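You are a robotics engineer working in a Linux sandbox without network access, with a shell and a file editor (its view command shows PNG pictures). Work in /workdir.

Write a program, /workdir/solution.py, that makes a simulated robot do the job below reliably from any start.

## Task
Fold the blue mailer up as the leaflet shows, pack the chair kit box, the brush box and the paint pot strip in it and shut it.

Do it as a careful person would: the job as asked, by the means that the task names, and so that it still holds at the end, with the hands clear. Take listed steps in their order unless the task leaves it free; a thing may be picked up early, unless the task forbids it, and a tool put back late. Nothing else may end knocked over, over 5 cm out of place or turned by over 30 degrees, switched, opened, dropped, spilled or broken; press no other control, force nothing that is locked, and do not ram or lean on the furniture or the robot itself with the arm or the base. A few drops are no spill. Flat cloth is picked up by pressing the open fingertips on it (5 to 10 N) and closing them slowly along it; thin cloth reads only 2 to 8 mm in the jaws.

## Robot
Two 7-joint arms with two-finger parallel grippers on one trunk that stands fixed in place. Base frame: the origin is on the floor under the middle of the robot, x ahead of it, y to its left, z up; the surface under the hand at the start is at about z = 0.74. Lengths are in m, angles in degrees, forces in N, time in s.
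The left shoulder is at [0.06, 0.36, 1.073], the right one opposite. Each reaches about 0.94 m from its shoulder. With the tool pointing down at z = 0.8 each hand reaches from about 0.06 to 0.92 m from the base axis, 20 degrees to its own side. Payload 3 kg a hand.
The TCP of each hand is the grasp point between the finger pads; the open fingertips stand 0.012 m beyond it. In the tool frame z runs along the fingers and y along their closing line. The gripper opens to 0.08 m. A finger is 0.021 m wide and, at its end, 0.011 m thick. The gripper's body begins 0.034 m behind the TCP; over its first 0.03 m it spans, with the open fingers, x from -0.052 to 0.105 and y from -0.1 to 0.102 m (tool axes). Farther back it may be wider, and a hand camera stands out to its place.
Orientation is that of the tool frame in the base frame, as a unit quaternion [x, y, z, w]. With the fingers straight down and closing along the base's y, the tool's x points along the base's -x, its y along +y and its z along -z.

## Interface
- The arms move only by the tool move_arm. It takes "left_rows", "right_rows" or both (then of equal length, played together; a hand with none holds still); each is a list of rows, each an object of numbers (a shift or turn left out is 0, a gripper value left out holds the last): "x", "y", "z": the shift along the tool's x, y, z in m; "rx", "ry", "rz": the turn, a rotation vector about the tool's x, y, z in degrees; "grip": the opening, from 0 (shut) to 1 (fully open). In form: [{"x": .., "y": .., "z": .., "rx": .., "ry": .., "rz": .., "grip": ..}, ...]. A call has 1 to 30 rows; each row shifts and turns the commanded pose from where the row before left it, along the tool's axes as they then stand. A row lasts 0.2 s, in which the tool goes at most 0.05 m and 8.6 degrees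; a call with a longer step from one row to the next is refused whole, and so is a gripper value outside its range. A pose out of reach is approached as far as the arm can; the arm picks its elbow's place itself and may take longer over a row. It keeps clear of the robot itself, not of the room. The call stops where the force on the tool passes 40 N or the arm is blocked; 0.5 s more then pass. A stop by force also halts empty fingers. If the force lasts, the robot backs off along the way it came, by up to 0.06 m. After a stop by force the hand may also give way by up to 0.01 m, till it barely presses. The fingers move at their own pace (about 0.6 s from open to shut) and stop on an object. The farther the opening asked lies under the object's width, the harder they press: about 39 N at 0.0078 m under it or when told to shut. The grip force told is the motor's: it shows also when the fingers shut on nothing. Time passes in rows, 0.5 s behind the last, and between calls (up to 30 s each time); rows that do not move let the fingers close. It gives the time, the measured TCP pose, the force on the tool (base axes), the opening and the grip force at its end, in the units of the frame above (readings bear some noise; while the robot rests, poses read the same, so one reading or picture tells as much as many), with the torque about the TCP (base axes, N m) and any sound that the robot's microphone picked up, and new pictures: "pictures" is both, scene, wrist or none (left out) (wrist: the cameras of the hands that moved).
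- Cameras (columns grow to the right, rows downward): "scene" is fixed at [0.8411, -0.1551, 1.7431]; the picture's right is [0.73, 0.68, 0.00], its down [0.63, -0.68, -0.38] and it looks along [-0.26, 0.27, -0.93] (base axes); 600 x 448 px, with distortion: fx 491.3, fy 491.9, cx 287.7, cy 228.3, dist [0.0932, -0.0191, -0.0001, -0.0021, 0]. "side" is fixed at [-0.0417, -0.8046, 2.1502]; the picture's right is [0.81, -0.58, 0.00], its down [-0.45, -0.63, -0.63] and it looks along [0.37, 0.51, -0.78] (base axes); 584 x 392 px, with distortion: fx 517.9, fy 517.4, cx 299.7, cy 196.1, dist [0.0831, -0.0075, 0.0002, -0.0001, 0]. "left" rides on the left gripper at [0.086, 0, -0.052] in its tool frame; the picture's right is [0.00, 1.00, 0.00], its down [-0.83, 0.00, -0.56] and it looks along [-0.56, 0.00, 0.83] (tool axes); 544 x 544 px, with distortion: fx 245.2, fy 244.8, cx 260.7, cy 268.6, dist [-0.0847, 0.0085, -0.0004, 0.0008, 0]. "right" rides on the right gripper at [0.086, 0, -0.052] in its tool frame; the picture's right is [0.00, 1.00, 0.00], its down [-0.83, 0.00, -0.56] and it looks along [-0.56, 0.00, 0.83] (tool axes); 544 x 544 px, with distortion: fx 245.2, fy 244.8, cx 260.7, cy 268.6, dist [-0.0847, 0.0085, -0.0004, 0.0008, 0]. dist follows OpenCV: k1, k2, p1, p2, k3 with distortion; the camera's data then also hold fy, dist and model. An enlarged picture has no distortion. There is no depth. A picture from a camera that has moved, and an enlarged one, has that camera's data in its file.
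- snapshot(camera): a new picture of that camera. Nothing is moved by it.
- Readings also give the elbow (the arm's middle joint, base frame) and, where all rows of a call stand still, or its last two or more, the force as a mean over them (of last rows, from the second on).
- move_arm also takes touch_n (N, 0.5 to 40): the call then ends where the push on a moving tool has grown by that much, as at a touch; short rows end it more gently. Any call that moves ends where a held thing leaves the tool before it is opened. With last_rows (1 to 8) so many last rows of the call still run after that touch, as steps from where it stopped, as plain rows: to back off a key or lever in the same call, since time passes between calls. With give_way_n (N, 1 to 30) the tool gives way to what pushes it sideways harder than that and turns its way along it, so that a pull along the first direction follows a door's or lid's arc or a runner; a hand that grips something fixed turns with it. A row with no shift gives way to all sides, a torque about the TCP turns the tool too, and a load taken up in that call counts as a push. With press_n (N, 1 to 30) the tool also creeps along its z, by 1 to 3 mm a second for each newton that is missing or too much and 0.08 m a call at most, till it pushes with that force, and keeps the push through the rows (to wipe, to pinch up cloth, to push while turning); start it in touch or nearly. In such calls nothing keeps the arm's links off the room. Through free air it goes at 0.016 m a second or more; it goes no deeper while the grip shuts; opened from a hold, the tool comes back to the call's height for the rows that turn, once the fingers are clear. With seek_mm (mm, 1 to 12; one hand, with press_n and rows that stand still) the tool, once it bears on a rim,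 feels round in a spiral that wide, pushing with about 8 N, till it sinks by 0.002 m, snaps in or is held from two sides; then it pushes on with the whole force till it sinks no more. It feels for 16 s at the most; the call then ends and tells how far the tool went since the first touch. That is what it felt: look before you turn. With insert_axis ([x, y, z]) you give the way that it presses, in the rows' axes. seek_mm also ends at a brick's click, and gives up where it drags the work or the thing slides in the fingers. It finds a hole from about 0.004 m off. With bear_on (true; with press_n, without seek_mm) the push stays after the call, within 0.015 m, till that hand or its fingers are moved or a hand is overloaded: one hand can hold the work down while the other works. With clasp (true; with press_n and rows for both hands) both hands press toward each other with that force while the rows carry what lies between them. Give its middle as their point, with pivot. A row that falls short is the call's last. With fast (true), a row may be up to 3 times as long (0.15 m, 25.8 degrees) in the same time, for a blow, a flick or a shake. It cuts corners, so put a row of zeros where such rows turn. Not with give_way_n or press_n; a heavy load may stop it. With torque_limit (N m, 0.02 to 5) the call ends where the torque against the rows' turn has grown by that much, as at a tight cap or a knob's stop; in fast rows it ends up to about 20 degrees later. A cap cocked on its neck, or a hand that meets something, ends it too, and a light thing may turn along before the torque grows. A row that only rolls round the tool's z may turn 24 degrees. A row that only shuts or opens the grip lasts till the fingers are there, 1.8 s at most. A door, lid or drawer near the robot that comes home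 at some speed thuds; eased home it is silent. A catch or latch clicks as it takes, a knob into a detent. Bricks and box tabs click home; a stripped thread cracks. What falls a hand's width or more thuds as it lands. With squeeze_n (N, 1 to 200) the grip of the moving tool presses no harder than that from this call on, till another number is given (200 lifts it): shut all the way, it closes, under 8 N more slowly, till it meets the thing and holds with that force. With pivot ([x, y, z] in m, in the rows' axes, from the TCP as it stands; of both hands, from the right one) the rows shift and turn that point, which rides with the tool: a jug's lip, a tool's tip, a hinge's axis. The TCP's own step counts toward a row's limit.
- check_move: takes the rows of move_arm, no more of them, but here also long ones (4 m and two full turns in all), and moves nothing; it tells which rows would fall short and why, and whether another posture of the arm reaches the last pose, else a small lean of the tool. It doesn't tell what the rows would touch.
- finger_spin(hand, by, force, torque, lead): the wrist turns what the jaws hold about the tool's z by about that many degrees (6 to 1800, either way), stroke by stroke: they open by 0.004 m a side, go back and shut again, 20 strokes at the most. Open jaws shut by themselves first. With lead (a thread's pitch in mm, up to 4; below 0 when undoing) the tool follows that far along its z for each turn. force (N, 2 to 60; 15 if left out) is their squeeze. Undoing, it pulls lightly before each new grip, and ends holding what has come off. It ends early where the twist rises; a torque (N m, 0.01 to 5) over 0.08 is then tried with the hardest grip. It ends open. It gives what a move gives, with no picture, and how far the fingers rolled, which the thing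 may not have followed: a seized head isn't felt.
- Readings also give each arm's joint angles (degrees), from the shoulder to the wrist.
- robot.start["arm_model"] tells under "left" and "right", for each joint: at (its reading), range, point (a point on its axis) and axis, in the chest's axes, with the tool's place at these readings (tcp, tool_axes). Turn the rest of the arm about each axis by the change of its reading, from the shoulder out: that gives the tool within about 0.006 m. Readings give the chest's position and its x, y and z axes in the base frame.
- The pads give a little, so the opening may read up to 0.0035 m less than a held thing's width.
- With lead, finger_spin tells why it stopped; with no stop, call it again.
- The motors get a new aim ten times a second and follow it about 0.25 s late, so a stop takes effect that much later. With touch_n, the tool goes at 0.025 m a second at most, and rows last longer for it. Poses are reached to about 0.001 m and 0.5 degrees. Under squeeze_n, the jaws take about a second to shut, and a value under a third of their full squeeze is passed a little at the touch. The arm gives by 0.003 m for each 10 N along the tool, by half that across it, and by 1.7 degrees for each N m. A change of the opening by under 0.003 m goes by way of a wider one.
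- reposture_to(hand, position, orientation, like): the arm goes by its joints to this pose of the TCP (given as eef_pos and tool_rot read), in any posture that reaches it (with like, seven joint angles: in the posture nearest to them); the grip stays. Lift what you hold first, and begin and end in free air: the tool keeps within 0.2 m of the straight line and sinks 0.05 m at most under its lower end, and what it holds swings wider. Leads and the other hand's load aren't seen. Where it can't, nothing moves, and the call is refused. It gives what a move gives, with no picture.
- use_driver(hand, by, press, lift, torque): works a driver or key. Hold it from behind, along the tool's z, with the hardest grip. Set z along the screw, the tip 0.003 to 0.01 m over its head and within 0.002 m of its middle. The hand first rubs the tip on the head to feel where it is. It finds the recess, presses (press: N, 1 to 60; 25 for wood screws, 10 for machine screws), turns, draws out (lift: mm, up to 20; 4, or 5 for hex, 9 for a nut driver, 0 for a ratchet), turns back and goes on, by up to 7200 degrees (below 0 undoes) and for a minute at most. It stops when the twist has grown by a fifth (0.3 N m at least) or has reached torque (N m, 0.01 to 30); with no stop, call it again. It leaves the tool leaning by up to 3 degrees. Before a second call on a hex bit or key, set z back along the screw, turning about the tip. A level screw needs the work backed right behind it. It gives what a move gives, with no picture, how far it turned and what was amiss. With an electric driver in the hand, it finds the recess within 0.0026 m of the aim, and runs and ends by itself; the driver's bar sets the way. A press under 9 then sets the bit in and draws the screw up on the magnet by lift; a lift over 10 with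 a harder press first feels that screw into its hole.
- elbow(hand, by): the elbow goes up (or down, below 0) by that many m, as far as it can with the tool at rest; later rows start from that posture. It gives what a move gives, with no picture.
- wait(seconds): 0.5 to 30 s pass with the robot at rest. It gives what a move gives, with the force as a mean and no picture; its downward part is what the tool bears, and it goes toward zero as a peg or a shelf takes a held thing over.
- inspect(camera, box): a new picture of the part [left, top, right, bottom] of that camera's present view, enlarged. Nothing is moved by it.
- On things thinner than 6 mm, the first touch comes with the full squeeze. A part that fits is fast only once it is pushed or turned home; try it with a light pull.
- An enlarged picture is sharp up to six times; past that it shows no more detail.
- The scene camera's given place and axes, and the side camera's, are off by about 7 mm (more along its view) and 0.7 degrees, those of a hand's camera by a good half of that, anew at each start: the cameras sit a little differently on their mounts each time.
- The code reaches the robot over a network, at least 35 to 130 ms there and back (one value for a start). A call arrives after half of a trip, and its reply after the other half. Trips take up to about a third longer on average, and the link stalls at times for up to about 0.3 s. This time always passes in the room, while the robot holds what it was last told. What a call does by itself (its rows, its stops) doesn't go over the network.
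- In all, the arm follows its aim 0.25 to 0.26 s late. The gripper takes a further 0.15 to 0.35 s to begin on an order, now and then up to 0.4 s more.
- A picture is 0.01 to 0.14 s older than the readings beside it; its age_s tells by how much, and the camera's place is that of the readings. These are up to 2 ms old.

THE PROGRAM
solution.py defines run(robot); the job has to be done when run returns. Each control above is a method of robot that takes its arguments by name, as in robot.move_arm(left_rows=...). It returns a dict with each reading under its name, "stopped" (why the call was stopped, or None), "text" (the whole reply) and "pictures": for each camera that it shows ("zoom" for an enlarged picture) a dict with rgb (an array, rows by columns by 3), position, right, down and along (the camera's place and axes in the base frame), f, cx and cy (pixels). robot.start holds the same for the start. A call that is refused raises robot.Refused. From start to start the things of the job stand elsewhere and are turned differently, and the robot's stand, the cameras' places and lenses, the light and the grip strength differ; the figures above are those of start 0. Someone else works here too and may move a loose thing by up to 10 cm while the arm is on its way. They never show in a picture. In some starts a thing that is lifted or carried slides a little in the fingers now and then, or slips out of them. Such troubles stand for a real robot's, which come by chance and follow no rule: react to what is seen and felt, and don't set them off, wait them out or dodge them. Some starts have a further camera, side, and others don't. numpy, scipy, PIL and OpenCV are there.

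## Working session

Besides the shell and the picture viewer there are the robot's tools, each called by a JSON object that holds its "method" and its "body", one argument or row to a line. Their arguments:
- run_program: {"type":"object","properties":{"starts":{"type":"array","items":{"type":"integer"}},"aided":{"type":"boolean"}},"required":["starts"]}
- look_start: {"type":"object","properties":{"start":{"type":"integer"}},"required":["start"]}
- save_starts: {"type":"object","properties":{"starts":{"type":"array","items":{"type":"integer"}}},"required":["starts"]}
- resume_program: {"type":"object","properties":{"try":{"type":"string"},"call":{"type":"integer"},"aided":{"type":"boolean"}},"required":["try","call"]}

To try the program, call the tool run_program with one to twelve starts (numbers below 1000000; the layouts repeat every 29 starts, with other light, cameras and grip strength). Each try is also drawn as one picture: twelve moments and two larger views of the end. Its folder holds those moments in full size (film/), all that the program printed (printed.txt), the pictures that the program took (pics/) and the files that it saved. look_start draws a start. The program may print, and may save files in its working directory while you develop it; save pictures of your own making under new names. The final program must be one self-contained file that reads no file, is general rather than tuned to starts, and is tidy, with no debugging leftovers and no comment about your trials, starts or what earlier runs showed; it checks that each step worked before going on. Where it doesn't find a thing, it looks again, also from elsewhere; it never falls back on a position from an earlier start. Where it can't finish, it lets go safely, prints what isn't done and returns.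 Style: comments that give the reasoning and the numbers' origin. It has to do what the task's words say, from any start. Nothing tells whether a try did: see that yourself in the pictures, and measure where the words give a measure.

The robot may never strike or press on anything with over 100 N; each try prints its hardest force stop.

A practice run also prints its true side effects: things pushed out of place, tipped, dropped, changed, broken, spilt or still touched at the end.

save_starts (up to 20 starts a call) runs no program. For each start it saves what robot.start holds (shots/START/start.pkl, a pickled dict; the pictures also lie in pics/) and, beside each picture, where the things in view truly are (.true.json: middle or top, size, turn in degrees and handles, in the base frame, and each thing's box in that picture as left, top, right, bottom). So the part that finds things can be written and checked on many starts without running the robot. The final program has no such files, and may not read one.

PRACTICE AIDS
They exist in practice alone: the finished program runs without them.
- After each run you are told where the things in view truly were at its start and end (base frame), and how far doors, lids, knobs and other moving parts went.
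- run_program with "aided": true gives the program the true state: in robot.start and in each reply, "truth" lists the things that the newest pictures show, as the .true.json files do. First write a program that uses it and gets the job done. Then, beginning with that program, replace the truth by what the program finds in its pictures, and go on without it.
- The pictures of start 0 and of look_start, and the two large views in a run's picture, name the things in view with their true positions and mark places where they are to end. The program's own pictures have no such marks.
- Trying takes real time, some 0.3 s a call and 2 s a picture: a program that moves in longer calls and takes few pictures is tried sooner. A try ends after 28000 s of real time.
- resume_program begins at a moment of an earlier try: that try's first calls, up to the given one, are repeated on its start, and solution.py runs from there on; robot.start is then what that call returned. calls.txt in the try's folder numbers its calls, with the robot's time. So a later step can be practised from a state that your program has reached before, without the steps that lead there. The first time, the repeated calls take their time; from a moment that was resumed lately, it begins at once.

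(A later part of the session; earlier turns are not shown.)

```bash
cd /workdir; cat dev/ch.py
```

```text
OTHER={'left':'right','right':'left'}; SIDE={'left':-1,'right':1}
def cs(a): return np.cos(np.radians(a)),np.sin(np.radians(a))
GR={'right':dict(x=62,r=62,ob=0),'left':dict(x=55,r=57,ob=30)}
def hold(M,h,a,hy=-51.5,hz=1.5,wall=None,back=0):
    """pinch on the front wall; hinge at (hy,hz), tool plane at angle a, wall at angle wall"""
    s=SIDE[h]; c,n=cs(a if wall is None else wall); g=GR[h]
    R=M.R@rot(X,90-a)@rot(Y,s*g['ob'])@frame(-Z,-Y*s)
    return (M.P(s*g['x'],hy-g['r']*c,hz+g['r']*n)-back/1000*R[:,2],R)
def rest(M,h): return (M.P(SIDE[h]*260,-20,230),M.R@rot(Z,SIDE[h]*45)@frame(-Z,-X))
def park(b,M,h): b.go(h,rest(M,h))
def low(p,R):
    """pose whose lowest fingertip corner is at the height of p"""
    return tip(np.array(p)+Z*(0.0105*abs(R[2,0])+0.011*abs(R[2,1])),R)
def down(b,h): return [float(v) for v in b.cmd[h][1].T@-Z]
def pin(b,h,M,x,y,az,t,N):
    R=lean(M,az,t); b.go(h,low(M.P(x,y,110),R)+(0,),low(M.P(x,y,25),R)); b.go(h,low(M.P(x,y,8),R),step=0.01)
    still(b,h,4,press_n=6,insert_axis=down(b,h)); still(b,h,5,press_n=N,insert_axis=down(b,h),bear_on=True)
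    for k in range(2):
        F=b.F(h)*(1,1,0)
        if np.linalg.norm(F)<2: break
        p,R=b.cmd[h]; b.play({h:[(p+F/3500,R)]*3},press_n=N,insert_axis=down(b,h),bear_on=True)
    b.sync(h); b.show(h,'pin',M)
def unpin(b,M,h):
    p,R=b.cmd[h]; b.go(h,(p+0.02*Z,R),(p+M.R@X*SIDE[h]*0.08+0.14*Z,R),rest(M,h))
def seat(b,M,h,N=5,a=90):
    still(b,h,10,press_n=N,insert_axis=down(b,h),bear_on=True); b.sync(h); b.show(h,'seat',M)
    GR[h]['r']=(M.loc(b.pose(h)[0])[2]*1000-1.5)/cs(a)[1]
def page(b,M,st,top=128,A1=62,A2=80):
    h='right'; GR[h].update(r=62,ob=0,x=62); pin(b,"left",M,-62,200,150,33,25)
    p,R=hold(M,h,35,wall=-8)
    b.go(h,(p+np.array([-0.04,0,0.1]),R,0.9),(p+np.array([-0.04,0,0.0]),R),step=0.03); b.go(h,(p,R),hold(M,h,35,wall=20),step=0.01)
    b.play({h:[(q[0],q[1],0.9-0.81*k/11) for k,q in enumerate(b.line(b.cmd[h],hold(M,h,40),n=12))]}); b.setgrip(h,0); b.show(h,'pinch',M); st('pinch')
    at=lambda f,R=104: hold(M,h,np.interp(f,(0,top),(40,A1)),51.5-R*cs(f)[0],1.5+R*cs(f)[1])
    for f0,f1 in((0,55),(55,top)):
        b.play({h:[at(f) for f in np.linspace(f0,f1,12)[1:]]}); b.show(h,'page',M); st(f1)
    b.play({h:[at(f) for f in np.linspace(top-5,55,10)]}); unpin(b,M,'left'); st('unpinned')
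    B=Fr(M.P(0,60,0),M.yaw)
    b.go(h,hold(B,h,A2,hz=6),step=0.008,turn=3); seat(b,B,h,a=A2); b.go(h,hold(B,h,A2,hz=1.5)); still(b,h,5,press_n=12,insert_axis=down(b,h),bear_on=True); st('down')
    return B
def lidpt(B,L,v,n=0):
    """(y,z) of the point v along the lid and n off its inner face"""
    c,s=cs(B+L); return 51.5+67.1*cs(B)[0]+v*c-n*s,1.5+67.1*cs(B)[1]+v*s+n*c
def tuckpose(M,h,B,L,T=0,x=60,u=48,e=None):
    y,z=lidpt(B,L,99.5); c,s=cs(B+L+T)
    return (M.P(SIDE[h]*x,y+u*c,z+u*s),M.R@rot(X,(B+L+T if e is None else e)-90)@M.R.T@lean(M,90-90*SIDE[h],90))
def take_tuck(b,M,h,st,B,L,T,e):
    b.go(h,tuckpose(M,h,B+25,L-10,T,x=190,e=e+10)+(1,),tuckpose(M,h,B+3,L,T,x=130,e=e),tuckpose(M,h,B+3,L,T,e=e),step=0.03); st('at tuck')
    b.setgrip(h,0); b.show(h,'tuck',M); st('tuck pinched')
def swing(b,M,h,*K): b.go(h,*[tuckpose(M,h,*(np.add(p,np.subtract(q,p)*u))) for p,q in zip(K,K[1:]) for u in np.linspace(0.1,1,10)],step=0.015)
def drop_tuck(b,M,h):
    b.setgrip(h,0.8); p,R=b.cmd[h]; b.go(h,(p-0.1*R[:,2],R),(p-0.14*R[:,2]+0.08*Z,R),rest(M,h))
def crease_back(b,M,st,B0=38):
    h='left'; take_tuck(b,M,h,st,B0,-2,0,45)
    swing(b,M,h,(B0+3,-2,6),(90,-55,30),(138,-100,60)); b.show(h,'',M); st('138')
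    swing(b,M,h,(138,-100,60),(110,-80,86)); st('tuck 92')
    swing(b,M,h,(110,-80,86),(70,-45,48)); drop_tuck(b,M,h); st('creased')
def slide(b,M,N,h,a=80):
    b.go(h,hold(M,h,a,hz=3),hold(N,h,a,hz=3),hold(N,h,a,hz=1),step=0.015); return N
def work(M,h,t,p=0):
    """closing line across the side wall, body leaning t outward and p to the front"""
    return M.R@rot(X,p)@rot(Y,SIDE[h]*t)@frame(-Z,-X)
def face(M,h,x,y,z,R,off):
    """pose with the fingertip point that lies off (mm) inboard of the tool's axis at (x outward,y,z)"""
    return tip(M.P(SIDE[h]*x,y,z),R,np.array([0,SIDE[h]*off/1000,0.012]))
def overfold_front(b,M,st,N=(8,16,24)):
    h='right'; pin(b,'left',M,-140,-10,180,30,25)
    b.play({h:[hold(M,h,a,hz=0.5) for a in np.linspace(76,64,3)]}); b.setgrip(h,0.45)
    p,R=b.cmd[h]; R1=work(M,h,12)
    def at(a,k=0):
        c,s=cs(a); return tip(M.P(42,-51.5-54*c-(1.5+k)*s,1.5+54*s-(1.5+k)*c),R1,np.array([-0.0105,0,0.012]))
    b.go(h,(p-0.05*R[:,2],R),tip(M.P(42,-125,100),R1)+(0,),tip(M.P(42,-125,35),R1)); st('before')
    b.go(h,at(90),step=0.01); b.play({h:[at(a) for a in np.linspace(97,138,7)]})
    ax=[float(v) for v in R1.T@M.R@np.array([0,0.3,-0.954])]
    for n in N: still(b,h,5,press_n=n,insert_axis=ax)
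    b.show(h,n,M); st(n)
    b.play({h:[at(a) for a in np.linspace(135,90,7)]}); b.go(h,tip(M.P(42,-85,50),R1),tip(M.P(42,-85,100),R1),step=0.015); st('over')
    grab(b,M,h); unpin(b,M,'left'); st('repinched')
def grab(b,M,h,N=10,a=86):
    GR[h].update(x=58,r=57,ob=30); p,R=hold(M,h,a,hz=1.5)
    b.go(h,(p-0.06*R[:,2]+0.03*Z,R,0.6),(p-0.04*R[:,2],R)); b.go(h,(p,R),step=0.02); b.setgrip(h,0)
    b.go(h,hold(M,h,90,hz=1.5)); lean_on(b,M,h,N)
def lean_on(b,M,h,N=10): still(b,h,5,press_n=N,insert_axis=down(b,h),bear_on=True); b.sync(h); b.show(h,'grab',M)
def letgo(b,M,h):
    p,R=b.pose(h); b.go(h,(p,R)); b.setgrip(h,0.4); b.go(h,(p-0.07*R[:,2],R),rest(M,h))
def ear(b,M,h,e,st,lam=0,top=170,z=38,rho=30,t=22,p=0):
    R=work(M,h,t,p); hy=51.5+z*np.tan(np.radians(lam))
    def at(a,up=0):
        c,s=cs(a); k=1.5+10.5*abs(c)
        return face(M,h,85+rho*c+k*s,e*(hy-rho*s+k*c),z+up,R,11)
    y=e*(hy+30)
    b.go(h,face(M,h,165,y,130,R,11)+(0,),face(M,h,165,y,z,R,11)); b.go(h,face(M,h,116,y,z,R,11),at(0),step=0.01)
    b.play({h:[at(a) for a in np.arange(10,top+1,10)]}); b.show(h,'ear',M); st('ear held')
    b.play({h:[at(a) for a in np.arange(top-10,60,-10)]}); b.go(h,at(70,50),step=0.02); st('ear')
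class Tipped(Fr):
    def __init__(s,M,h,f):
        k=SIDE[h]; s.R=M.R@rot(Y,-k*f); s.c=M.P(-k*89,0,0)+s.R@X*k*0.089
def raise_side(b,M,h,st,F=9,t=48,y=-12):
    o=OTHER[h]; R=lean(M,90-90*SIDE[h],t)
    def on(x,z,f=0): return tip(Tipped(M,h,f).P(SIDE[h]*x,y,z),R,np.array([0.0105,0,0.012]))
    def lift(a,f,r=104): return on(88+r*cs(a)[0],1.5+r*cs(a)[1],f)
    holder=lambda f: hold(Tipped(M,h,f),o,90,hz=1)
    b.go(h,on(255,120)+(0,),on(255,24))
    b.play({o:[holder(f) for f in np.linspace(0,F,6)]}); b.go(h,on(212,24),step=0.012); st('under')
    b.go(h,on(205,0,F),lift(19,F),step=0.008); st('ramp')
    b.play({h:[lift(a,f) for a,f in zip(np.linspace(22,50,8),np.linspace(F*.9,0,8))],o:[holder(f) for f in np.linspace(F*.9,0,8)]}); lean_on(b,M,o); st('lowered')
    b.play({h:[lift(a,0) for a in np.linspace(57,97,7)]}); st('upright')
    b.go(h,on(60,94),on(50,80),step=0.008); st('over')
    b.go(h,on(70,105),on(130,112),on(190,110),on(210,150),step=0.02); st('raised')
# outer pad's end: x outward, z; lean; gap
ROLL=np.array([(200,85,40,56),(165,55,42,56),(135,32,45,56),(113,44,45,54),(100,50,45,54),(90,52,45,54),(90,52,35,50),(90,50,25,44),(90,45,15,38),(90.5,36,4,36),(91,29,0,33)],float)
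def straddle(M,h,x,z,t,g,y=-3): return face(M,h,x,y,z,work(M,h,t),-g/2)+(g/80,)
def roll(b,M,h,st,y=-8):
    at=lambda *a: straddle(M,h,*a,y=y)
    b.go(h,at(200,140,40,56),at(*ROLL[0]))
    for k in range(len(ROLL)-1):
        b.play({h:[at(*(ROLL[k]+(ROLL[k+1]-ROLL[k])*u)) for u in np.linspace(0.25,1,4)]})
        if k in(1,4,7,9): st(f'down {k}')
    for N in (6,15): still(b,h,6,press_n=N)
    b.show(h,'',M); st(N)
    for g in (27,21,16,11):
        p,R=b.cmd[h]; q=M.loc(p)*1000; q[0]=SIDE[h]*(90.2-g/2)
        b.play({h:[(M.P(*q),R,g/80)]*4},press_n=15); b.show(h,'',M); st(g)
    b.setgrip(h,0.35); b.go(h,at(99,110,0,28)); st('rolled')
    R=work(M,h,0); b.go(h,tip(M.P(SIDE[h]*85,0,110),R)+(0,)); b.setgrip(h,0); b.go(h,tip(M.P(SIDE[h]*85,0,78),R),step=0.01)
    for N in (5,15,28): still(b,h,6,press_n=N)
    b.show(h,'',M); st('seated')
    b.go(h,tip(M.P(SIDE[h]*85,0,120),R),rest(M,h))
def side_pin(b,M,h,y=-22,N=22,x=85.5):
    R=lean(M,90-90*SIDE[h],82); at=lambda x,z: tip(M.P(SIDE[h]*x,y,z),R,np.array([-0.0105,0,0.012]))
    b.go(h,at(x+70,120)+(0,),at(x,95)); b.go(h,at(x,74),step=0.01)
    still(b,h,4,press_n=6,insert_axis=down(b,h)); still(b,h,5,press_n=N,insert_axis=down(b,h),bear_on=True); b.sync(h); b.show(h,'side pin',M)
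def side_unpin(b,M,h):
    p,R=b.cmd[h]; b.go(h,(p+0.02*Z,R),(p+M.R@X*SIDE[h]*0.1+0.09*Z,R),rest(M,h))
def wingpose(M,h,B,lam,a,n,phi,gap=0,v=52,off=None):
    """tool turned by phi about the wing's crease; the TCP, or with off the outer finger's end, at (a,n)"""
    s=SIDE[h]; V=np.array([0,*cs(lam)]); N=np.cross(X,V); c,k=cs(phi)
    y=s*N*c-X*k; R=M.R@frame(np.cross(-Y,y),y); p=M.P(s*(77.2+a),*lidpt(B,lam-B,v,n))
    return ((p,R) if off is None else tip(p,R,np.array([0,-s*(gap/2+off)/1000,0.012])))+(gap/80,)
PUSH=np.array([(19,41,0),(4,44,0),(-10,43,.05),(-23,39,.18),(-35,33,.36),(-46,25,.55),(-54,16,.75),(-57,6,1)])
def wing(b,M,h,st,B=86,lam=35,end=-22):
    W=lambda *a,**k: wingpose(M,h,B,*a,v=57,**k)
    arc=lambda w,phi,g: W(lam,50*cs(w)[0],50*cs(w)[1],phi,g)
    b.go(h,W(lam,110,70,60,70),W(lam,85,25,38,70),arc(0,38,70),step=0.03); st('round wing')
    b.play({h:[arc(38*u,38,70-62*u) for u in np.linspace(0.1,1,10)]+[arc(w,w,8) for w in np.linspace(44,66,5)]}); st('66')
    push=lambda a,n,u,l=lam: W(l+(end-l)*u,a,n,66,24,off=0)
    b.go(h,*[push(*k) for k in PUSH[:3]],step=0.005)
    b.go(h,*[push(*k) for k in PUSH[3:]],step=0.008,turn=4); b.show(h,'',M); st('flat')
    b.go(h,*[push(*k,l=lam-8) for k in PUSH[-2:0:-1]],step=0.012)
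    b.go(h,W(lam,10,50,66,24,off=0),W(lam,20,85,66,24,off=0),W(lam,90,110,66,24,off=0),step=0.02); park(b,M,h); st('wing')
def pack(b,M,st,name,width,level,I):
    h='right'; R=I.R@frame(-Z,Y)
    if (R.T@X)[0]>0.3 or ((R.T@X)[0]>-0.3 and R[1,0]>0): R=R@rot(Z,180)
    g=(width+24)/80; z=28+2
    b.go(h,(I.P(0,0,150),R,g),(I.P(0,0,z+30),R)); b.go(h,(I.P(0,0,z),R),step=0.01); b.setgrip(h,0); b.show(h,name); b.go(h,(I.P(0,0,z+30),R),step=0.01); st('lifted')
    R1=M.R@frame(-Z,-Y); z=max(37,3+16*(level+1)+3)
    b.go(h,(I.P(0,0,200),R),(M.P(0,-10,200),R1),(M.P(0,2,110),R1),step=0.03); b.go(h,(M.P(0,2,z),R1),step=0.01); b.show(h,'in',M); st('in')
    b.setgrip(h,(width+10)/80); b.go(h,(M.P(0,2,110),R1),step=0.02); b.go(h,(M.P(0,-10,200),R1)); st('placed')
def shut(b,M,h,st,B=86,lam=28,x=50,dy=0,dz=0,G=62,TT=107):
    def pose(P,psi,g,x=x,t=90): return tip(M.P(SIDE[h]*x,P[0]+dy,P[1]+dz),M.R@rot(X,psi-180)@M.R.T@lean(M,90-90*SIDE[h],t))+(g/80,)
    def under(l,psi,n=-15,**k): return pose(lidpt(B,l-B,76,n),psi,0,**k)
    def jaws(e,w,psi,g=G): c,s=cs(psi); return pose(np.add(lidpt(89,91-e,99.5-w,-1.5),(g/2*c+10.5*s,g/2*s-10.5*c)),psi,g)
    def ridge(e,T,u):
        k=1.5*np.tan(np.radians(T/2)); c,s=cs(T); d=np.degrees(np.arcsin((u+k)*s/G))
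        return jaws(e,G*cs(d)[0]-(u+k)*c-k,180-e+d)
    b.go(h,under(lam+40,180,x=180),under(lam,180,-36,x=130),under(lam,180,-36),step=0.03); st('under')
    b.go(h,*[under(lam+(105-lam)*u,175-55*u) for u in np.linspace(0,1,8)],step=0.012); st('upright')
    K=np.array([(72,40,50),(62,62,50),(54,82,49),(46,98,47),(38,TT,45),(32,TT,42),(26,TT-2,33),(21,TT-4,24)],float)
    b.play({h:[jaws(75,20,122,g) for g in np.linspace(0,G,6)]})
    for k in range(len(K)-1):
        b.go(h,*[ridge(*(K[k]+(K[k+1]-K[k])*u)) for u in np.linspace(0.2,1,5)])
        if k in(1,3,4,6): st(f'e={K[k+1,0]}')
    b.go(h,jaws(21,40,182),step=0.005)
    b.play({h:[jaws(21-20*u,40-10*u,182) for u in np.linspace(0.1,1,10)]}); st('low')
    still(b,h,6,press_n=6,insert_axis=down(b,h)); b.show(h,'',M); st('pressed')
    p,R=b.cmd[h]; b.go(h,(p+0.05*Z,R),(p+0.1*Z-0.1*R[:,2],R),rest(M,h)); st('shut')
ITEM={'chair kit box':52,'brush box':32,'paint pot strip':22}
def stage(k,b,st,where,item,xc=0.54):
    L,R='left','right'; M=where()
    if k==0:
        M=page(b,M,st); crease_back(b,M,st); M=slide(b,M,Fr([max(xc,M.c[0]),M.c[1],0.74],-90),R)
    if k==1: overfold_front(b,M,st)
    if k==2: ear(b,M,L,1,st,lam=25); ear(b,M,L,-1,st); raise_side(b,M,L,st)
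    if k==3:
        letgo(b,M,R); take_tuck(b,M,R,st,57,-43,48,65); swing(b,M,R,(60,-43,48),(94,-35,30)); st('back up')
        M=where(); roll(b,M,L,st); swing(b,M,R,(94,-35,30),(86,-40,45)); drop_tuck(b,M,R); st('left done')
    if k==4: grab(b,M,L); M=where(); ear(b,M,R,1,st,lam=4,p=10); ear(b,M,R,-1,st); raise_side(b,M,R,st)
    if k==5: roll(b,M,R,st)
    if k==6: wing(b,M,R,st,lam=45); letgo(b,M,L); M=where(); grab(b,M,R); wing(b,M,L,st,lam=30); letgo(b,M,R)
    if k==7:
        side_pin(b,M,L)
        for i,(n,w) in enumerate(ITEM.items()): pack(b,where(),st,n,w,i,item(n))
    if k==8: shut(b,M,R,st); side_unpin(b,M,L); st('end')
def crease_back(b,M,st,B0=46):
    h='left'; take_tuck(b,M,h,st,B0,0,0,48)
    swing(b,M,h,(B0+3,0,0),(B0-2,0,-25)); b.show(h,'',M); st('bias')
    swing(b,M,h,(B0-2,0,-25),(B0+10,-28,-10)); b.show(h,'',M); st('kink')
    swing(b,M,h,(B0+10,-28,-10),(95,-70,25),(138,-100,60)); b.show(h,'',M); st('138')
    swing(b,M,h,(138,-100,60),(110,-80,86)); st('tuck 92')
    swing(b,M,h,(110,-80,86),(70,-45,48)); drop_tuck(b,M,h); st('creased')
OVERHANG=35
def forkpose(M,h,th,a,d,k,g,dy=0,dz=0):
    """the lower pad lies k under the front wall's free edge, its end d beyond it"""
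    c,s=cs(th); C,S_=cs(a); y=-51.5-65.5*c-1.5*s+(d-12)*C+(g/2-k)*S_; z=1.5+65.5*s-1.5*c-(d-12)*S_+(g/2-k)*C
    return (M.P(SIDE[h]*62,y+dy,z+dz),hold(M,h,a)[1],g/80)
def forkpath(M,h,a0=48,a1=56):
    F=lambda *a,**k: forkpose(M,h,*a,**k)
    return [F(0,a0,22,4,48,dy=-21,dz=110),F(0,a0,22,4,48,dy=-21),F(0,a0,22,4,48)],[F(a1*u,a0+(a1-a0)*u,22-2*u,0,48) for u in np.linspace(0,1,12)],[F(a1,a1,20,0,g) for g in (38,28,18,10,3)]
def page(b,M,st,top=128,A0=56,A1=62,A2=80):
    h='right'; GR[h].update(r=57.5,ob=0,x=62); pin(b,"left",M,-62,200,150,33,25)
    A,B,C=forkpath(M,h)
    b.go(h,*A[:2],step=0.03); b.go(h,A[2],step=0.008); st('forked'); b.play({h:B}); b.show(h,'lifted',M); st('lifted'); b.play({h:C}); b.setgrip(h,0); b.show(h,'pinch',M); st('pinch')
    at=lambda f,R=103.5: hold(M,h,np.interp(f,(0,top),(A0,A1)),51.5-R*cs(f)[0],1.5+R*cs(f)[1])
    for f0,f1 in((0,55),(55,top)):
        b.play({h:[at(f) for f in np.linspace(f0,f1,12)[1:]]}); b.show(h,'page',M); st(f1)
    b.play({h:[at(f) for f in np.linspace(top-5,60,10)]}); unpin(b,M,'left'); st('unpinned')
    B=Fr(M.P(0,-15,0),M.yaw)
    b.go(h,hold(B,h,A2,hz=6),step=0.008,turn=3); seat(b,B,h,a=A2); b.go(h,hold(B,h,A2,hz=1.5)); still(b,h,5,press_n=12,insert_axis=down(b,h),bear_on=True); st('down')
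    return B
```

```bash
cd /workdir; cat dev/sim.py; cat dev/rs.py; cat tmp/p1.py; cat dev/real.py; cat dev/e23.py; cat dev/mk.sh; cat dev/f; cat dev/lg
```

```text
"""Offline replica: card with crease law, two floating compliant hands, arm IK for reach."""
import mujoco, numpy as np, cv2, pickle, copy
from scipy.spatial import ConvexHull
from scipy.spatial.transform import Rotation as Rot
def rect(x0,x1,y0,y1): return [(x0,y0),(x1,y0),(x1,y1),(x0,y1)]
def mir(P,sx=1,sy=1): return [(x*sx,y*sy) for x,y in P]
EAR=[(85,54.3),(127,54.3),(132,59),(132,101),(107,114.5),(85,116)]
WING=[(77.2,121.7),(86.7,122.5),(96.4,125.8),(105.6,131.1),(115.8,140),(125.6,150.3),(135,163),(135,191),(77.2,212.2)]
TUCK=[(72.5,218.1),(72.5,259),(69.6,270),(61.5,278),(50.5,281)]
PAN={'front wall':('base',(0,-51.5),(0,-1),170,rect(-85,85,-117,-51.5)),
     'back wall':('base',(0,51.5),(0,1),170,rect(-85,85,51.5,118.6)),
     'lid':('back wall',(0,118.6),(0,1),155,rect(-77.5,77.5,118.6,218.1)),
     'tuck':('lid',(0,218.1),(0,1),145,TUCK+mir(TUCK,-1)[::-1])}
for n,s in(('left',-1),('right',1)):
    PAN[n+' front ear']=('front wall',(85*s,-85),(s,0),62,mir(EAR,s,-1))
    PAN[n+' back ear']=('back wall',(85*s,85),(s,0),62,mir(EAR,s))
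    PAN[n+' outer wall']=('base',(88.2*s,0),(s,0),103,mir(rect(88.2,155.3,-52.7,52.7),s))
    PAN[n+' wall top']=(n+' outer wall',(155.3*s,0),(s,0),97,mir(rect(155.3,162.2,-48.7,48.7),s))
    PAN[n+' inner wall']=(n+' wall top',(162.2*s,0),(s,0),97,mir([(162.2,-48.5),(226.5,-45.6),(226.5,45.6),(162.2,48.5)],s))
    PAN[n+' lid wing']=('lid',(77.2*s,167),(s,0),90,mir(WING,s))
ITEMS={'chair kit box':(112,52,16),'brush box':(125,32,16),'paint pot strip':(108,22,16)}
def V(a): return ' '.join(f'{v:.6g}' for v in np.ravel(a))
def boxv(x0,x1,y0,y1,z0,z1): return np.array([(x,y,z) for x in(x0,x1) for y in(y0,y1) for z in(z0,z1)],float)
def cylv(r,z0,z1,n=14): return np.array([(r*np.cos(a),r*np.sin(a),z) for a in np.arange(n)*2*np.pi/n for z in(z0,z1)])
class Arm:
    def __init__(s,m):
        s.at=np.radians(m['at']); s.rng=np.radians(m['range']); s.pt=np.array(m['point'])+[0,0,1.073]; s.ax=np.array(m['axis']); s.ax/=np.linalg.norm(s.ax,axis=1)[:,None]
        s.tcp=np.array(m['tcp'])+[0,0,1.073]; s.R=Rot.from_matrix(np.array(m['tool_axes']).T).as_matrix(); s.q=s.at.copy()
    def fk(s,q):
        R=np.eye(3); t=np.zeros(3); P=[];A=[]
        for i in range(7):
            P.append(R@s.pt[i]+t); A.append(R@s.ax[i])
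            Q=cv2.Rodrigues(s.ax[i]*(q[i]-s.at[i]))[0]; t=t+R@(s.pt[i]-Q@s.pt[i]); R=R@Q
        return R@s.tcp+t,R@s.R,np.array(P),np.array(A)
    def ik(s,p,R,q=None,n=12):
        q=(s.q if q is None else q).copy(); mid=s.rng.mean(1); half=(s.rng[:,1]-s.rng[:,0])/2
        for k in range(n):
            p1,R1,P,A=s.fk(q); e=np.r_[p-p1,0.3*cv2.Rodrigues(R@R1.T)[0].ravel()]
            J=np.vstack([np.cross(A,p1-P).T,0.3*A.T]); Ji=J.T@np.linalg.inv(J@J.T+1e-4*np.eye(6))
            u=(q-mid)/half; g=-0.3*u**7-0.02*np.array([q[0],0,q[2],0,q[4],0,0])
            dq=Ji@e+(k<n-3)*(np.eye(7)-np.linalg.pinv(J)@J)@g
            q=np.clip(q+dq*min(1,0.3/np.abs(dq).max()),s.rng[:,0],s.rng[:,1])
        p1,R1,_,_=s.fk(q); return q,np.linalg.norm(p1-p)+0.2*np.linalg.norm(cv2.Rodrigues(R@R1.T)[0])
    def balls(s,q):
        p,R,P,A=s.fk(q); out=[]; A[4]*=np.sign(A[4]@(P[4]-P[3]))
        def cap(a,b,r): out.extend([(*(a+(b-a)*t),r) for t in np.linspace(0,1,4)])
        cap(P[3]-0.06*A[3],P[3]+0.06*A[3],0.06); cap(P[4]-0.31*A[4],P[4]-0.21*A[4],0.06)
        cap(P[4]-0.2*A[4]-0.05*A[5],P[4]-0.075*A[5],0.04); cap(P[5]-0.07*A[5],P[5]+0.01*A[5],0.052)
        w=p-0.207*R[:,2]; cap(w-0.045*R[:,2],w+0.08*R[:,2],0.045); cap(P[5],w,0.05)
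        cap(p+R@[0,-0.075,-0.062],p+R@[0,0.075,-0.062],0.036); cap(p+R@[0.05,0,-0.075],p+R@[0.09,0,-0.06],0.025)
        return np.array(out)
class Sim:
    class Refused(Exception): pass
    def __init__(s,edge=0.452,c=(0.458,0.1),yaw=-90,start=25,mu=0.4,kc=0.145,weak=0.85,board=(0.6,-0.33,0),items=False,exc=1):
        s.meshes={}; s.shape={}; s.edge=edge; s.kc=kc; s.weak=weak; s.My={}; s.e=np.full(len(PAN),20.)
        def geom(name,v,extra=''):
            v=np.array(v,float)/1000; lo,hi=v.min(0),v.max(0); s.shape[name]=v
            if len(v)==8 and (np.isclose(v,lo)|np.isclose(v,hi)).all(): s.shape[name]=v-(lo+hi)/2; return f'<geom name="{name}" type="box" pos="{V((lo+hi)/2)}" size="{V((hi-lo)/2)}" {extra}/>'
            s.meshes[name]=v; return f'<geom name="{name}" type="mesh" mesh="{name}" {extra}/>'
        def panel(n,org):
            if n=='base': h=(0,0); poly=rect(-88.2,88.2,-51.5,51.5); x=f'<body name="base" pos="{c[0]} {c[1]} 0.7415" euler="0 0 {yaw}"><freejoint/>'
            else:
                _,h,d,L,poly=PAN[n]; k=kc*L/170/0.35*(s.weak if 'wall top' in n else s.weak*1.05 if 'inner' in n else 1); s.My[n]=k*0.35
                x=f'<body name="{n}" pos="{V((np.r_[h,0]-np.r_[org,0])/1000)}"><joint name="{n}" axis="{d[1]} {-d[0]} 0" stiffness="{k}" damping="{k*0.01}" frictionloss="{k*0.35*0.1}" solimpfriction="0.999 0.9999 0.001" solreffriction="0.005 1" armature="2e-5" range="-120 178"/>'
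            if n=='base':
                x+=geom(n,boxv(-79.3,79.3,-51.5,51.5,-1.5,1.5),'density="270"')
                for k,g in enumerate((-1,1)):
                    x+=geom(f'base{k}',boxv(*sorted((83.8*g,88.2*g)),-51.5,51.5,-1.5,1.5),'density="270"')
                    for j,e in enumerate((-1,1)): x+=geom(f'base{k}{j}',boxv(*sorted((79.3*g,83.8*g)),*sorted((11*e,51.5*e)),-1.5,1.5),'density="270"')
            else: x+=geom(n,[(a-h[0],b-h[1],z) for a,b in poly for z in(-1.5,1.5)],'density="270"')
            if 'inner' in n: x+=geom(n.split()[0]+' tab',boxv(*sorted((64*d[0],67.8*d[0])),-9,9,-1.4,1.4),'density="270"')
            return x+''.join(panel(k,h) for k,v in PAN.items() if v[0]==n)+'</body>'
        body=panel('base',None)+geom('table',boxv(edge*1e3,edge*1e3+700,-600,700,705,740)); eq=''; act=''
        Rb=Rot.from_euler('z',board[2],degrees=True)
        body+=geom('board',Rb.apply(boxv(-75,75,-125,125,740,752))+[board[0]*1e3,board[1]*1e3,0])
        for (n,d),o in zip(ITEMS.items(),(-85,0,75)):
            body+=f'<body name="{n}" pos="{V(Rb.apply([0,o/1e3,0.76])+[board[0],board[1],0])}" euler="0 0 {board[2]}">'+'<freejoint/>'*items+geom(n,boxv(-d[0]/2,d[0]/2,-d[1]/2,d[1]/2,-8,8),'mass="0.04"')+'</body>'
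        st=pickle.load(open(f'/workdir/shots/{start}/start.pkl','rb')); s.arm={h:Arm(st['arm_model'][h]) for h in('left','right')}; s.cmd={}
        for h in('left','right'):
            p=np.array(st[h+'_eef_pos']); H=h[0].upper(); s.cmd[h]=(p,np.diag([-1.,1,-1]))
            body+=f'<body name="m{h}" mocap="true" pos="{V(p)}" quat="0 0 1 0"/><body name="w{h}" pos="{V(p)}" quat="0 0 1 0" gravcomp="1"><freejoint/><inertial pos="0 0 0" mass="20" diaginertia=".3 .3 .3"/><body name="{h}" gravcomp="1"><inertial pos="0 0 0" mass=".3" diaginertia=".002 .002 .002"/>'
            for i,a in enumerate(np.eye(3)): body+=f'<joint name="{h}s{i}" type="slide" axis="{V(a)}" stiffness="{(6667,6667,3333)[i]}" damping="100"/>'
            for i,a in enumerate(np.eye(3)): body+=f'<joint name="{h}r{i}" axis="{V(a)}" stiffness="33.7" damping=".6"/>'
            body+=geom(H+'body',boxv(-31,31,-100,100,-100,-35))+geom(H+'cyl',cylv(51,-160,-43))+geom(H+'cam',boxv(81,102,-12,12,-72,-49))
            for g in(1,-1):
                f=H+('+' if g>0 else '-')
                body+=f'<body name="{f}" gravcomp="1"><inertial pos="0 0 0" mass=".1" diaginertia="1e-4 1e-4 1e-4"/><joint name="{f}" type="slide" axis="0 {g} 0" range="0 .04" damping="30" armature="1" solreflimit=".005 1" solimplimit=".99 .999 .001"/>'
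                body+=geom(f+'tip',boxv(-10.5,10.5,0,11*g,-7,12),'condim="4"')+geom(f+'shank',np.r_[boxv(-10.5,10.5,1*g,13*g,-7,-7),boxv(-10.5,10.5,6*g,26*g,-34,-34)])+'</body>'
            body+='</body></body>'
            eq+=f'<weld body1="w{h}" body2="m{h}" solref=".01 1" solimp=".999 .9999 .001"/><joint joint1="{H}+" joint2="{H}-" solref=".005 1" solimp=".999 .9999 .001"/>'
            act+=f'<position name="{h}" joint="{H}+" kp="20000" forcerange="-78 78"/>'
        for n,g in(('left',-1),('right',1)): eq+=f'<connect name="{n}" site1="tab{n}" site2="slot{n}" active="false" solref=".01 1"/>'
        for n,g in(('left',-1),('right',1)):
            body=body.replace(f'<geom name="{n} inner wall"',f'<site name="tab{n}" pos="{g*0.0668} 0 0"/><geom name="{n} inner wall"').replace('<geom name="base"',f'<site name="slot{n}" pos="{g*0.0813} 0 0.0003"/><geom name="base"')
        ex=''.join(f'<exclude body1="{a}" body2="{n} {e} ear"/>' for n in('left','right') for e in('front','back') for a in('base',n+' outer wall')[:exc])+''.join(f'<exclude body1="{H}+" body2="{H}-"/>' for H in'LR')
        xml=f'''<mujoco><option timestep=".0025" integrator="implicitfast" cone="elliptic" impratio="20" tolerance="1e-6" jacobian="sparse"/><default><geom friction="{mu} .002 0" solref=".005 1" solimp=".98 .999 .0005"/></default>
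        <asset>{''.join(f'<mesh name="{n}" vertex="{V(v)}"/>' for n,v in s.meshes.items())}</asset><worldbody>{body}</worldbody><contact>{ex}</contact><equality>{eq}</equality><actuator>{act}</actuator></mujoco>'''
        s.m=mujoco.MjModel.from_xml_string(xml); s.d=mujoco.MjData(s.m); m,d=s.m,s.d
        s.adr=np.array([m.joint(n).qposadr[0] for n in PAN]); s.jid=np.array([m.joint(n).id for n in PAN]); s.M=np.array([s.My[n] for n in PAN]); s.gn=[m.geom(i).name for i in range(m.ngeom)]
        for H in'LR':
            for g in'+-': d.joint(H+g).qpos=0.04
        d.ctrl[:]=0.04; s.grip={h:1. for h in s.cmd}; s.bear={}; s.sq={h:26 for h in s.cmd}; s.frames=[]; s.touch={}; s.notes={}; s.sound=[]; s.rec=None; s.pk=0
        s.faces={}
        for i,n in enumerate(s.gn):
            v=m.mesh_vert[m.mesh_vertadr[m.geom_dataid[i]]:][:m.mesh_vertnum[m.geom_dataid[i]]].astype(float) if n in s.meshes else s.shape[n]; hl=ConvexHull(v); F={}
            for t,e in zip(hl.simplices,hl.equations): F.setdefault(tuple(np.round(e[:3],2)+0.),set()).update(t)
            s.faces[n]=[]
            for e,t in F.items():
                P=v[list(t)]; u=P[0]-P.mean(0); w=np.cross(e,u); s.faces[n].append((np.array(e),P[np.argsort(np.arctan2((P-P.mean(0))@w,(P-P.mean(0))@u))]))
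        s.run(0.2); s.start=s.read()
    def save(s,f): pickle.dump(dict(d=copy.copy(s.d),sp=s.m.qpos_spring.copy(),o={k:getattr(s,k) for k in('cmd','grip','bear','sq','arm','e')}),open(f,'wb'))
    def load(s,f):
        k=pickle.load(open(f,'rb')); s.d=k['d']; s.m.qpos_spring[:]=k['sp']; s.__dict__.update(k['o']); mujoco.mj_forward(s.m,s.d); s.start=s.read()
    def preset(s,c,yaw,**A):
        '''A: initials=(angle, largest past fold)'''
        s.d.qpos[:7]=[*c,0.7416,np.cos(np.radians(yaw/2)),0,0,np.sin(np.radians(yaw/2))]
        for i,n in enumerate(PAN):
            k=''.join(w[0] for w in n.split()).upper()
            if k in A:
                th,mx=A[k]; s.e[i]=max(20,(0.5 if mx>0 else 0.6)*abs(mx)+4); s.d.qpos[s.adr[i]]=np.radians(th); s.m.qpos_spring[s.adr[i]]=np.radians(mx-np.sign(mx)*s.e[i])
        mujoco.mj_forward(s.m,s.d); s.run(0.5); s.start=s.read()
    def pose(s,n): b=s.d.body(n); return b.xpos.copy(),b.xmat.reshape(3,3).copy()
    def force(s,h):
        a=s.m.joint(h+'s0').qposadr[0]; q=s.d.qpos[a:a+6]; R=s.pose(h)[1]; return R@(q[:3]*(6667,6667,3333)),R@q[3:]*33.7
    def tick(s,tgt):
        m,d=s.m,s.d
        for i,h in enumerate(('left','right')):
            p,R=tgt[h]; d.mocap_pos[i]=p; mujoco.mju_mat2Quat(d.mocap_quat[i],np.ascontiguousarray(R).ravel())
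            now=d.joint(h[0].upper()+'+').qpos[0]; want=max(s.grip[h]*0.04 if s.grip[h]>0.01 else -1,now-s.sq[h]/1e4)
            d.ctrl[i]+=np.clip(want-d.ctrl[i],-0.00067,0.00067)
        th=np.degrees(d.qpos[s.adr]); r=np.degrees(m.qpos_spring[s.adr])
        s.e=np.maximum(s.e,np.where(th>0,0.5,0.6)*abs(th)+4); m.qpos_spring[s.adr]=np.radians(np.clip(r,th-s.e,th+s.e)); m.jnt_stiffness[s.jid]=s.M/np.radians(s.e)
        mujoco.mj_step(m,d,nstep=4)
    def watch(s):
        f=np.zeros(6); o={}
        for i in range(s.d.ncon):
            c=s.d.contact[i]; a,b=sorted((s.gn[c.geom1],s.gn[c.geom2]))
            if b in('table','board') and a[0] not in'LR' or a in('table','board'): continue
            mujoco.mj_contactForce(s.m,s.d,i,f); o[a,b]=o.get((a,b),0)+f[0]
        for k,v in o.items():
            if v>0.3: s.touch[k]=max(s.touch.get(k,0),v)
    def run(s,T,to=None,press=None):
        a=dict(s.cmd); to=to or {}; n=int(round(T/0.01)); off={h:np.zeros(3) for h in a}
        w={h:cv2.Rodrigues(a[h][1].T@to[h][1])[0].ravel() for h in to}; pr={**s.bear,**(press or {})}
        for k in range(1,n+1):
            for h,(N,ax) in pr.items():
                u=s.cmd[h][1]@ax; f=-s.force(h)[0]@u; off[h]=off[h]+u*0.01*(max(0.016,0.002*N) if f<0.3 else np.clip(0.0015*(N-f),-0.03,0.03))
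            for h in a: s.cmd[h]=(a[h][0]+off[h]+(to[h][0]-a[h][0])*k/n,a[h][1]@cv2.Rodrigues(w[h]*k/n)[0]) if h in to else (a[h][0]+off[h],a[h][1])
            s.tick(s.cmd)
            if k%5==0: s.watch()
            for h in to:
                F=s.force(h)[0]; s.pk=max(s.pk,np.linalg.norm(F))
                if np.linalg.norm(F)>40: return 'the force passed its limit '+h
                if s.tn and np.linalg.norm(F-s.F0[h])>s.tn: return 'touch'
    def reach(s):
        for h,A in s.arm.items():
            A.q,e=A.ik(*s.cmd[h],n=6); mg=np.degrees(np.minimum(A.q-A.rng[:,0],A.rng[:,1]-A.q))
            if e>0.003: s.notes['REACH '+h]=max(s.notes.get('REACH '+h,0),round(e*1000))
            if mg.min()<6: s.notes[f'lim {h} j{mg.argmin()+1}']=round(np.degrees(A.q[mg.argmin()]))
        a,b=[A.balls(A.q) for A in s.arm.values()]
        g=(np.linalg.norm(a[:,None,:3]-b[None,:,:3],axis=2)-a[:,None,3]-b[None,:,3]).min()
        if g<0.07: s.notes['armgap']=min(s.notes.get('armgap',99),round(g*1000))
        for h,k in(('left',a),('right',b)):
            z=(k[:,2]-k[:,3]-0.74)[(k[:,0]+k[:,3]>s.edge)|(k[:,0]-k[:,3]<0.2)]
            if len(z) and z.min()<0.04: s.notes['low '+h]=min(s.notes.get('low '+h,99),round(z.min()*1000))
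    def move_arm(s,left_rows=None,right_rows=None,touch_n=None,press_n=None,bear_on=False,insert_axis=(0,0,1),squeeze_n=None,pictures=None,fast=False):
        rows={h:r for h,r in(('left',left_rows),('right',right_rows)) if r}; stop=None; s.tn=touch_n; s.F0={h:s.force(h)[0] for h in rows}; s.sound=[]
        for h in rows:
            s.bear.pop(h,None)
            if squeeze_n: s.sq[h]=min(26,squeeze_n)
        pr={h:(press_n,np.array(insert_axis,float)) for h in rows} if press_n else None
        for i in range(len(list(rows.values())[0])):
            to={}; T=0.2
            for h,rs in rows.items():
                r=rs[i]; p,R=s.cmd[h]; dv=np.array([r.get(k,0) for k in'xyz']); w=np.array([r.get('r'+k,0) for k in'xyz'])
                assert np.linalg.norm(dv)<0.0501*(1+2*fast) and np.linalg.norm(w)<8.61*(1+2*fast),'row too long'
                to[h]=(p+R@dv,R@cv2.Rodrigues(np.radians(w))[0])
                if touch_n: T=max(T,np.linalg.norm(dv)/0.025)
                if 'grip' in r:
                    if not dv.any() or np.abs(np.r_[dv,w]).max()<1e-9: T=max(T,abs(r['grip']-s.grip[h])*0.7)
                    s.grip[h]=r['grip']
            stop=s.run(T,to,pr); s.reach()
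            if s.rec and i%s.rec==s.rec-1: s.shot()
            if stop: break
        s.tn=None; s.run(0.3,None,pr)
        if bear_on: s.bear.update(pr)
        return s.read(stop)
    tn=None
    def snapshot(s,camera=None): return s.read()
    def wait(s,seconds): s.run(min(seconds,1)); return s.read()
    def read(s,stop=None):
        r=dict(stopped=stop,text='\n'.join('sound: '+k for k in s.sound),time=s.d.time)
        for h in s.cmd:
            p,R=s.pose(h); F,T=s.force(h)
            r.update({h+'_eef_pos':p,h+'_tool_rot':Rot.from_matrix(R).as_quat(),h+'_contact_force':F,h+'_torque':T,h+'_finger_gap':2*s.d.joint(h[0].upper()+'+').qpos[0],h+'_joint angles':np.degrees(s.arm[h].q)})
        def thing(n,k):
            p,R=s.pose(k); return dict(name=n,centre=np.round(p,4).tolist(),yaw=round(np.degrees(np.arctan2(R[1,0],R[0,0])),1),tilt=round(np.degrees(np.arccos(min(1,R[2,2])))))
        r['truth']=[thing('blue mailer','base')]+[thing(n,n) for n in ITEMS]+[dict(name='blue mailer '+n,now=np.degrees(s.d.qpos[a])) for n,a in zip(PAN,s.adr)]
        return r
    def report(s):
        o={}
        for (a,b),v in s.touch.items():
            k=a.replace('+tip','t').replace('-tip','t').replace('+shank','s').replace('-shank','s')+'/'+(''.join(w[0] for w in b.split()).upper() if ' ' in b else b)
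            if ' ' in a: k=''.join(w[0] for w in a.split()).upper()+k[len(a):]
            o[k]=max(o.get(k,0),v)
        t=' '.join(f'{k}:{v:.0f}' for k,v in sorted(o.items()))+f' peak {s.pk:.0f} '+(str(s.notes) if s.notes else ''); s.touch={}; s.notes={}; s.pk=0; return t
    views=((-150,30),); size=(400,300); scale=900; at=None
    def shot(s,tag=''):
        for az,el in s.views: s.frames.append(s.draw(az,el,tag))
    def draw(s,az,el,tag=''):
        W,H=s.size; az,el=np.radians([az,el]); n=np.array([np.cos(az)*np.cos(el),np.sin(az)*np.cos(el),np.sin(el)]); r=np.array([-np.sin(az),np.cos(az),0]); C=np.array([r,np.cross(r,n),n])
        c=s.pose('base')[0]+[0,0,0.05] if s.at is None else np.array(s.at); im=np.full((H,W,3),245,np.uint8); zb=np.full((H,W),-1e9); yy,xx=np.mgrid[:H,:W]; wire=[]
        for i,g in enumerate(s.gn):
            R=s.d.geom_xmat[i].reshape(3,3); col=np.array((200,200,200) if g in('table','board') else (230,90,60) if g[0]=='L' else (60,170,60) if g[0]=='R' else (220,180,90) if g in ITEMS else (90,140,230))
            for e,P in s.faces[g]:
                N=C@R@e
                if N[2]<1e-3: continue
                Q=(P@R.T+s.d.geom_xpos[i]-c)@C.T*s.scale+[W/2,H/2,0]; pts=np.round(Q[:,:2]*16).astype(np.int32)
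                if g[1:] in('body','cyl','cam'):
                    if g[1:]!='cyl' or len(P)>4 or i%1==0 and abs(N[2])<0.3: wire.append((pts,col))
                    continue
                k=np.zeros((H,W),np.uint8); cv2.fillConvexPoly(k,pts,1,8,4); cv2.polylines(k,[pts],True,2,1,8,4)
                z=np.minimum(Q[0,2]-((xx-Q[0,0])*N[0]+(yy-Q[0,1])*N[1])/N[2],Q[:,2].max()); ok=(k>0)&(z>zb)
                zb[ok]=z[ok]; im[ok]=col*(0.6+0.4*abs(N@[0.3,-0.7,0.65])); im[ok&(k==2)]=col*0.35
        for pts,col in wire: cv2.polylines(im,[pts],True,col.tolist(),1,cv2.LINE_AA,4)
        cv2.putText(im,tag,(3,13),0,0.45,(0,0,0),1); cv2.rectangle(im,(0,0),(W-1,H-1),(0,0,0)); return im
    def sheet(s,cols=4,f='/workdir/tmp/s.png'):
        F=s.frames+[s.frames[0]*0]*(-len(s.frames)%cols); cv2.imwrite(f,np.vstack([np.hstack(F[i:i+cols]) for i in range(0,len(F),cols)])[...,::-1]); s.frames=[]
import sys,time,builtins; sys.path.insert(0,'/workdir/dev')
from sim import *
import re
exec(open('/workdir/dev/lib.py').read()); exec(open('/workdir/dev/ch.py').read())
def print(*a): builtins.print(re.sub(r' [A-Z]+=-?[012]\b','',' '.join(map(str,a))))
def st(tag):
    see(b,tag); print('      ',S.report()); S.shot(str(tag))
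def begin(load=None,**kw):
    global S,b
    S=Sim(**kw)
    if load: S.load(f'/workdir/tmp/{load}.pkl')
    b=Bot(S); b.cmd=dict(S.cmd)

def arm(h): return Arm(pickle.load(open('/workdir/shots/25/start.pkl','rb'))['arm_model'][h])
def scan(h,poses,seeds=10,seed=0):
    """best worst-case joint margin along a pose sequence"""
    A=arm(h); rng=np.random.default_rng(seed); best=(-999,None,None)
    for k in range(seeds):
        q=np.radians([20,20,10,120,rng.uniform(-130,130),60,rng.uniform(-180,100)]); q,e=A.ik(*poses[0],q=q,n=40)
        if e>0.002 or abs(q[2])>2: continue
        worst=999; Q=[]; low=9
        for p in poses:
            q,e=A.ik(*p,q=q,n=14); Q.append(np.round(np.degrees(q)).astype(int)); k=A.balls(q); low=min(low,(k[:,2]-k[:,3]).min()-0.74)
            worst=min(worst,-e*1000 if e>0.002 else np.degrees(np.minimum(q-A.rng[:,0],A.rng[:,1]-q)).min())
        if worst>best[0]: best=(round(worst),Q,round(low*1000))
    return best
try: exec(sys.stdin.read())
except RuntimeError as e: st('FAIL'); S.sheet(3)
def locked(c=(0.55,0.07),**k):
    global b
    begin(c=c,items=True,**k)
    A={k:(89.5,172) for k in('LFE','LBE','RFE','RBE')}
    A.update({s+k:(89.7,95) for s in'LR' for k in('OW','WT','IW')})
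    S.preset(c,-90,FW=(85,146),BW=(85,140),L=(-45,-105),T=(56,105),**A); b=Bot(S); b.cmd=dict(S.cmd)
    S.views=((-120,25),)
def where(): return mailer(b.call('snapshot',camera='scene'))
def item(n): t=things(b.call('snapshot',camera='scene'))[n]; return Fr([*t['centre'][:2],0.74],t['yaw'])
def stages(ks,tag='u',c=(0.458,0.15),view=(-130,25),**kw):
    begin(f'{tag}{ks[0]-1}' if ks[0] else None,c=c,items=True,**kw); S.views=(view,)
    try: GR.update(pickle.load(open(f'/workdir/tmp/{tag}{ks[0]-1}.gr','rb')))
    except FileNotFoundError: pass
    for k in ks:
        stage(k,b,st,where,item); S.save(f'/workdir/tmp/{tag}{k}.pkl'); pickle.dump(GR,open(f'/workdir/tmp/{tag}{k}.gr','wb'))
def helpers(b):
    def st(tag): see(b,tag,'side')
    def find(n):
        for c in('scene','side','left','right'):
            t=things(b.call('snapshot',camera=c))
            if n in t: return Fr([*t[n]['centre'][:2],0.74],t[n]['yaw'])
    return st,lambda:find('blue mailer'),find
def run(robot):
    b=Bot(robot); st,where,item=helpers(b); E=0.452
    b.go('left',((0.45,0.5,1.05),DOWN)); drag_to(b,'right',(E+0.007,0.13),-90)
    b.go('right',((0.42,-0.2,0.98),DOWN))
    for k in (0,1,2): print('STAGE',k,b.n); stage(k,b,st,where,item); print(GR)
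#!/bin/bash
cat /workdir/dev/lib.py "$@" > /workdir/solution.py
#!/bin/bash
sed -E 's/ (L|R)(BE|FE|IW|OW|WT)=(89|90|91)//g; s/ [LR][BF]E\/[LR](IW|OW|WT):[0-9]//g; s/ base[01]*\/[LR]T:[0-9]//g' | awk '/^   \[/{if(p)print p; p=$0; next} /^      /{sub(/^ +/," ");print p $0; p=""; next} {if(p)print p; p=""; print} END{if(p)print p}'
#!/bin/bash
d=$(ls -d /workdir/runs/* | tail -${1:-1} | head -1); echo $d; sed -E 's/ [A-Z]+=-?[01]( |$)/ /g; s/ [A-Z]+=-?[01]( |$)/ /g' $d/log.txt | cut -c1-${2:-200}
```

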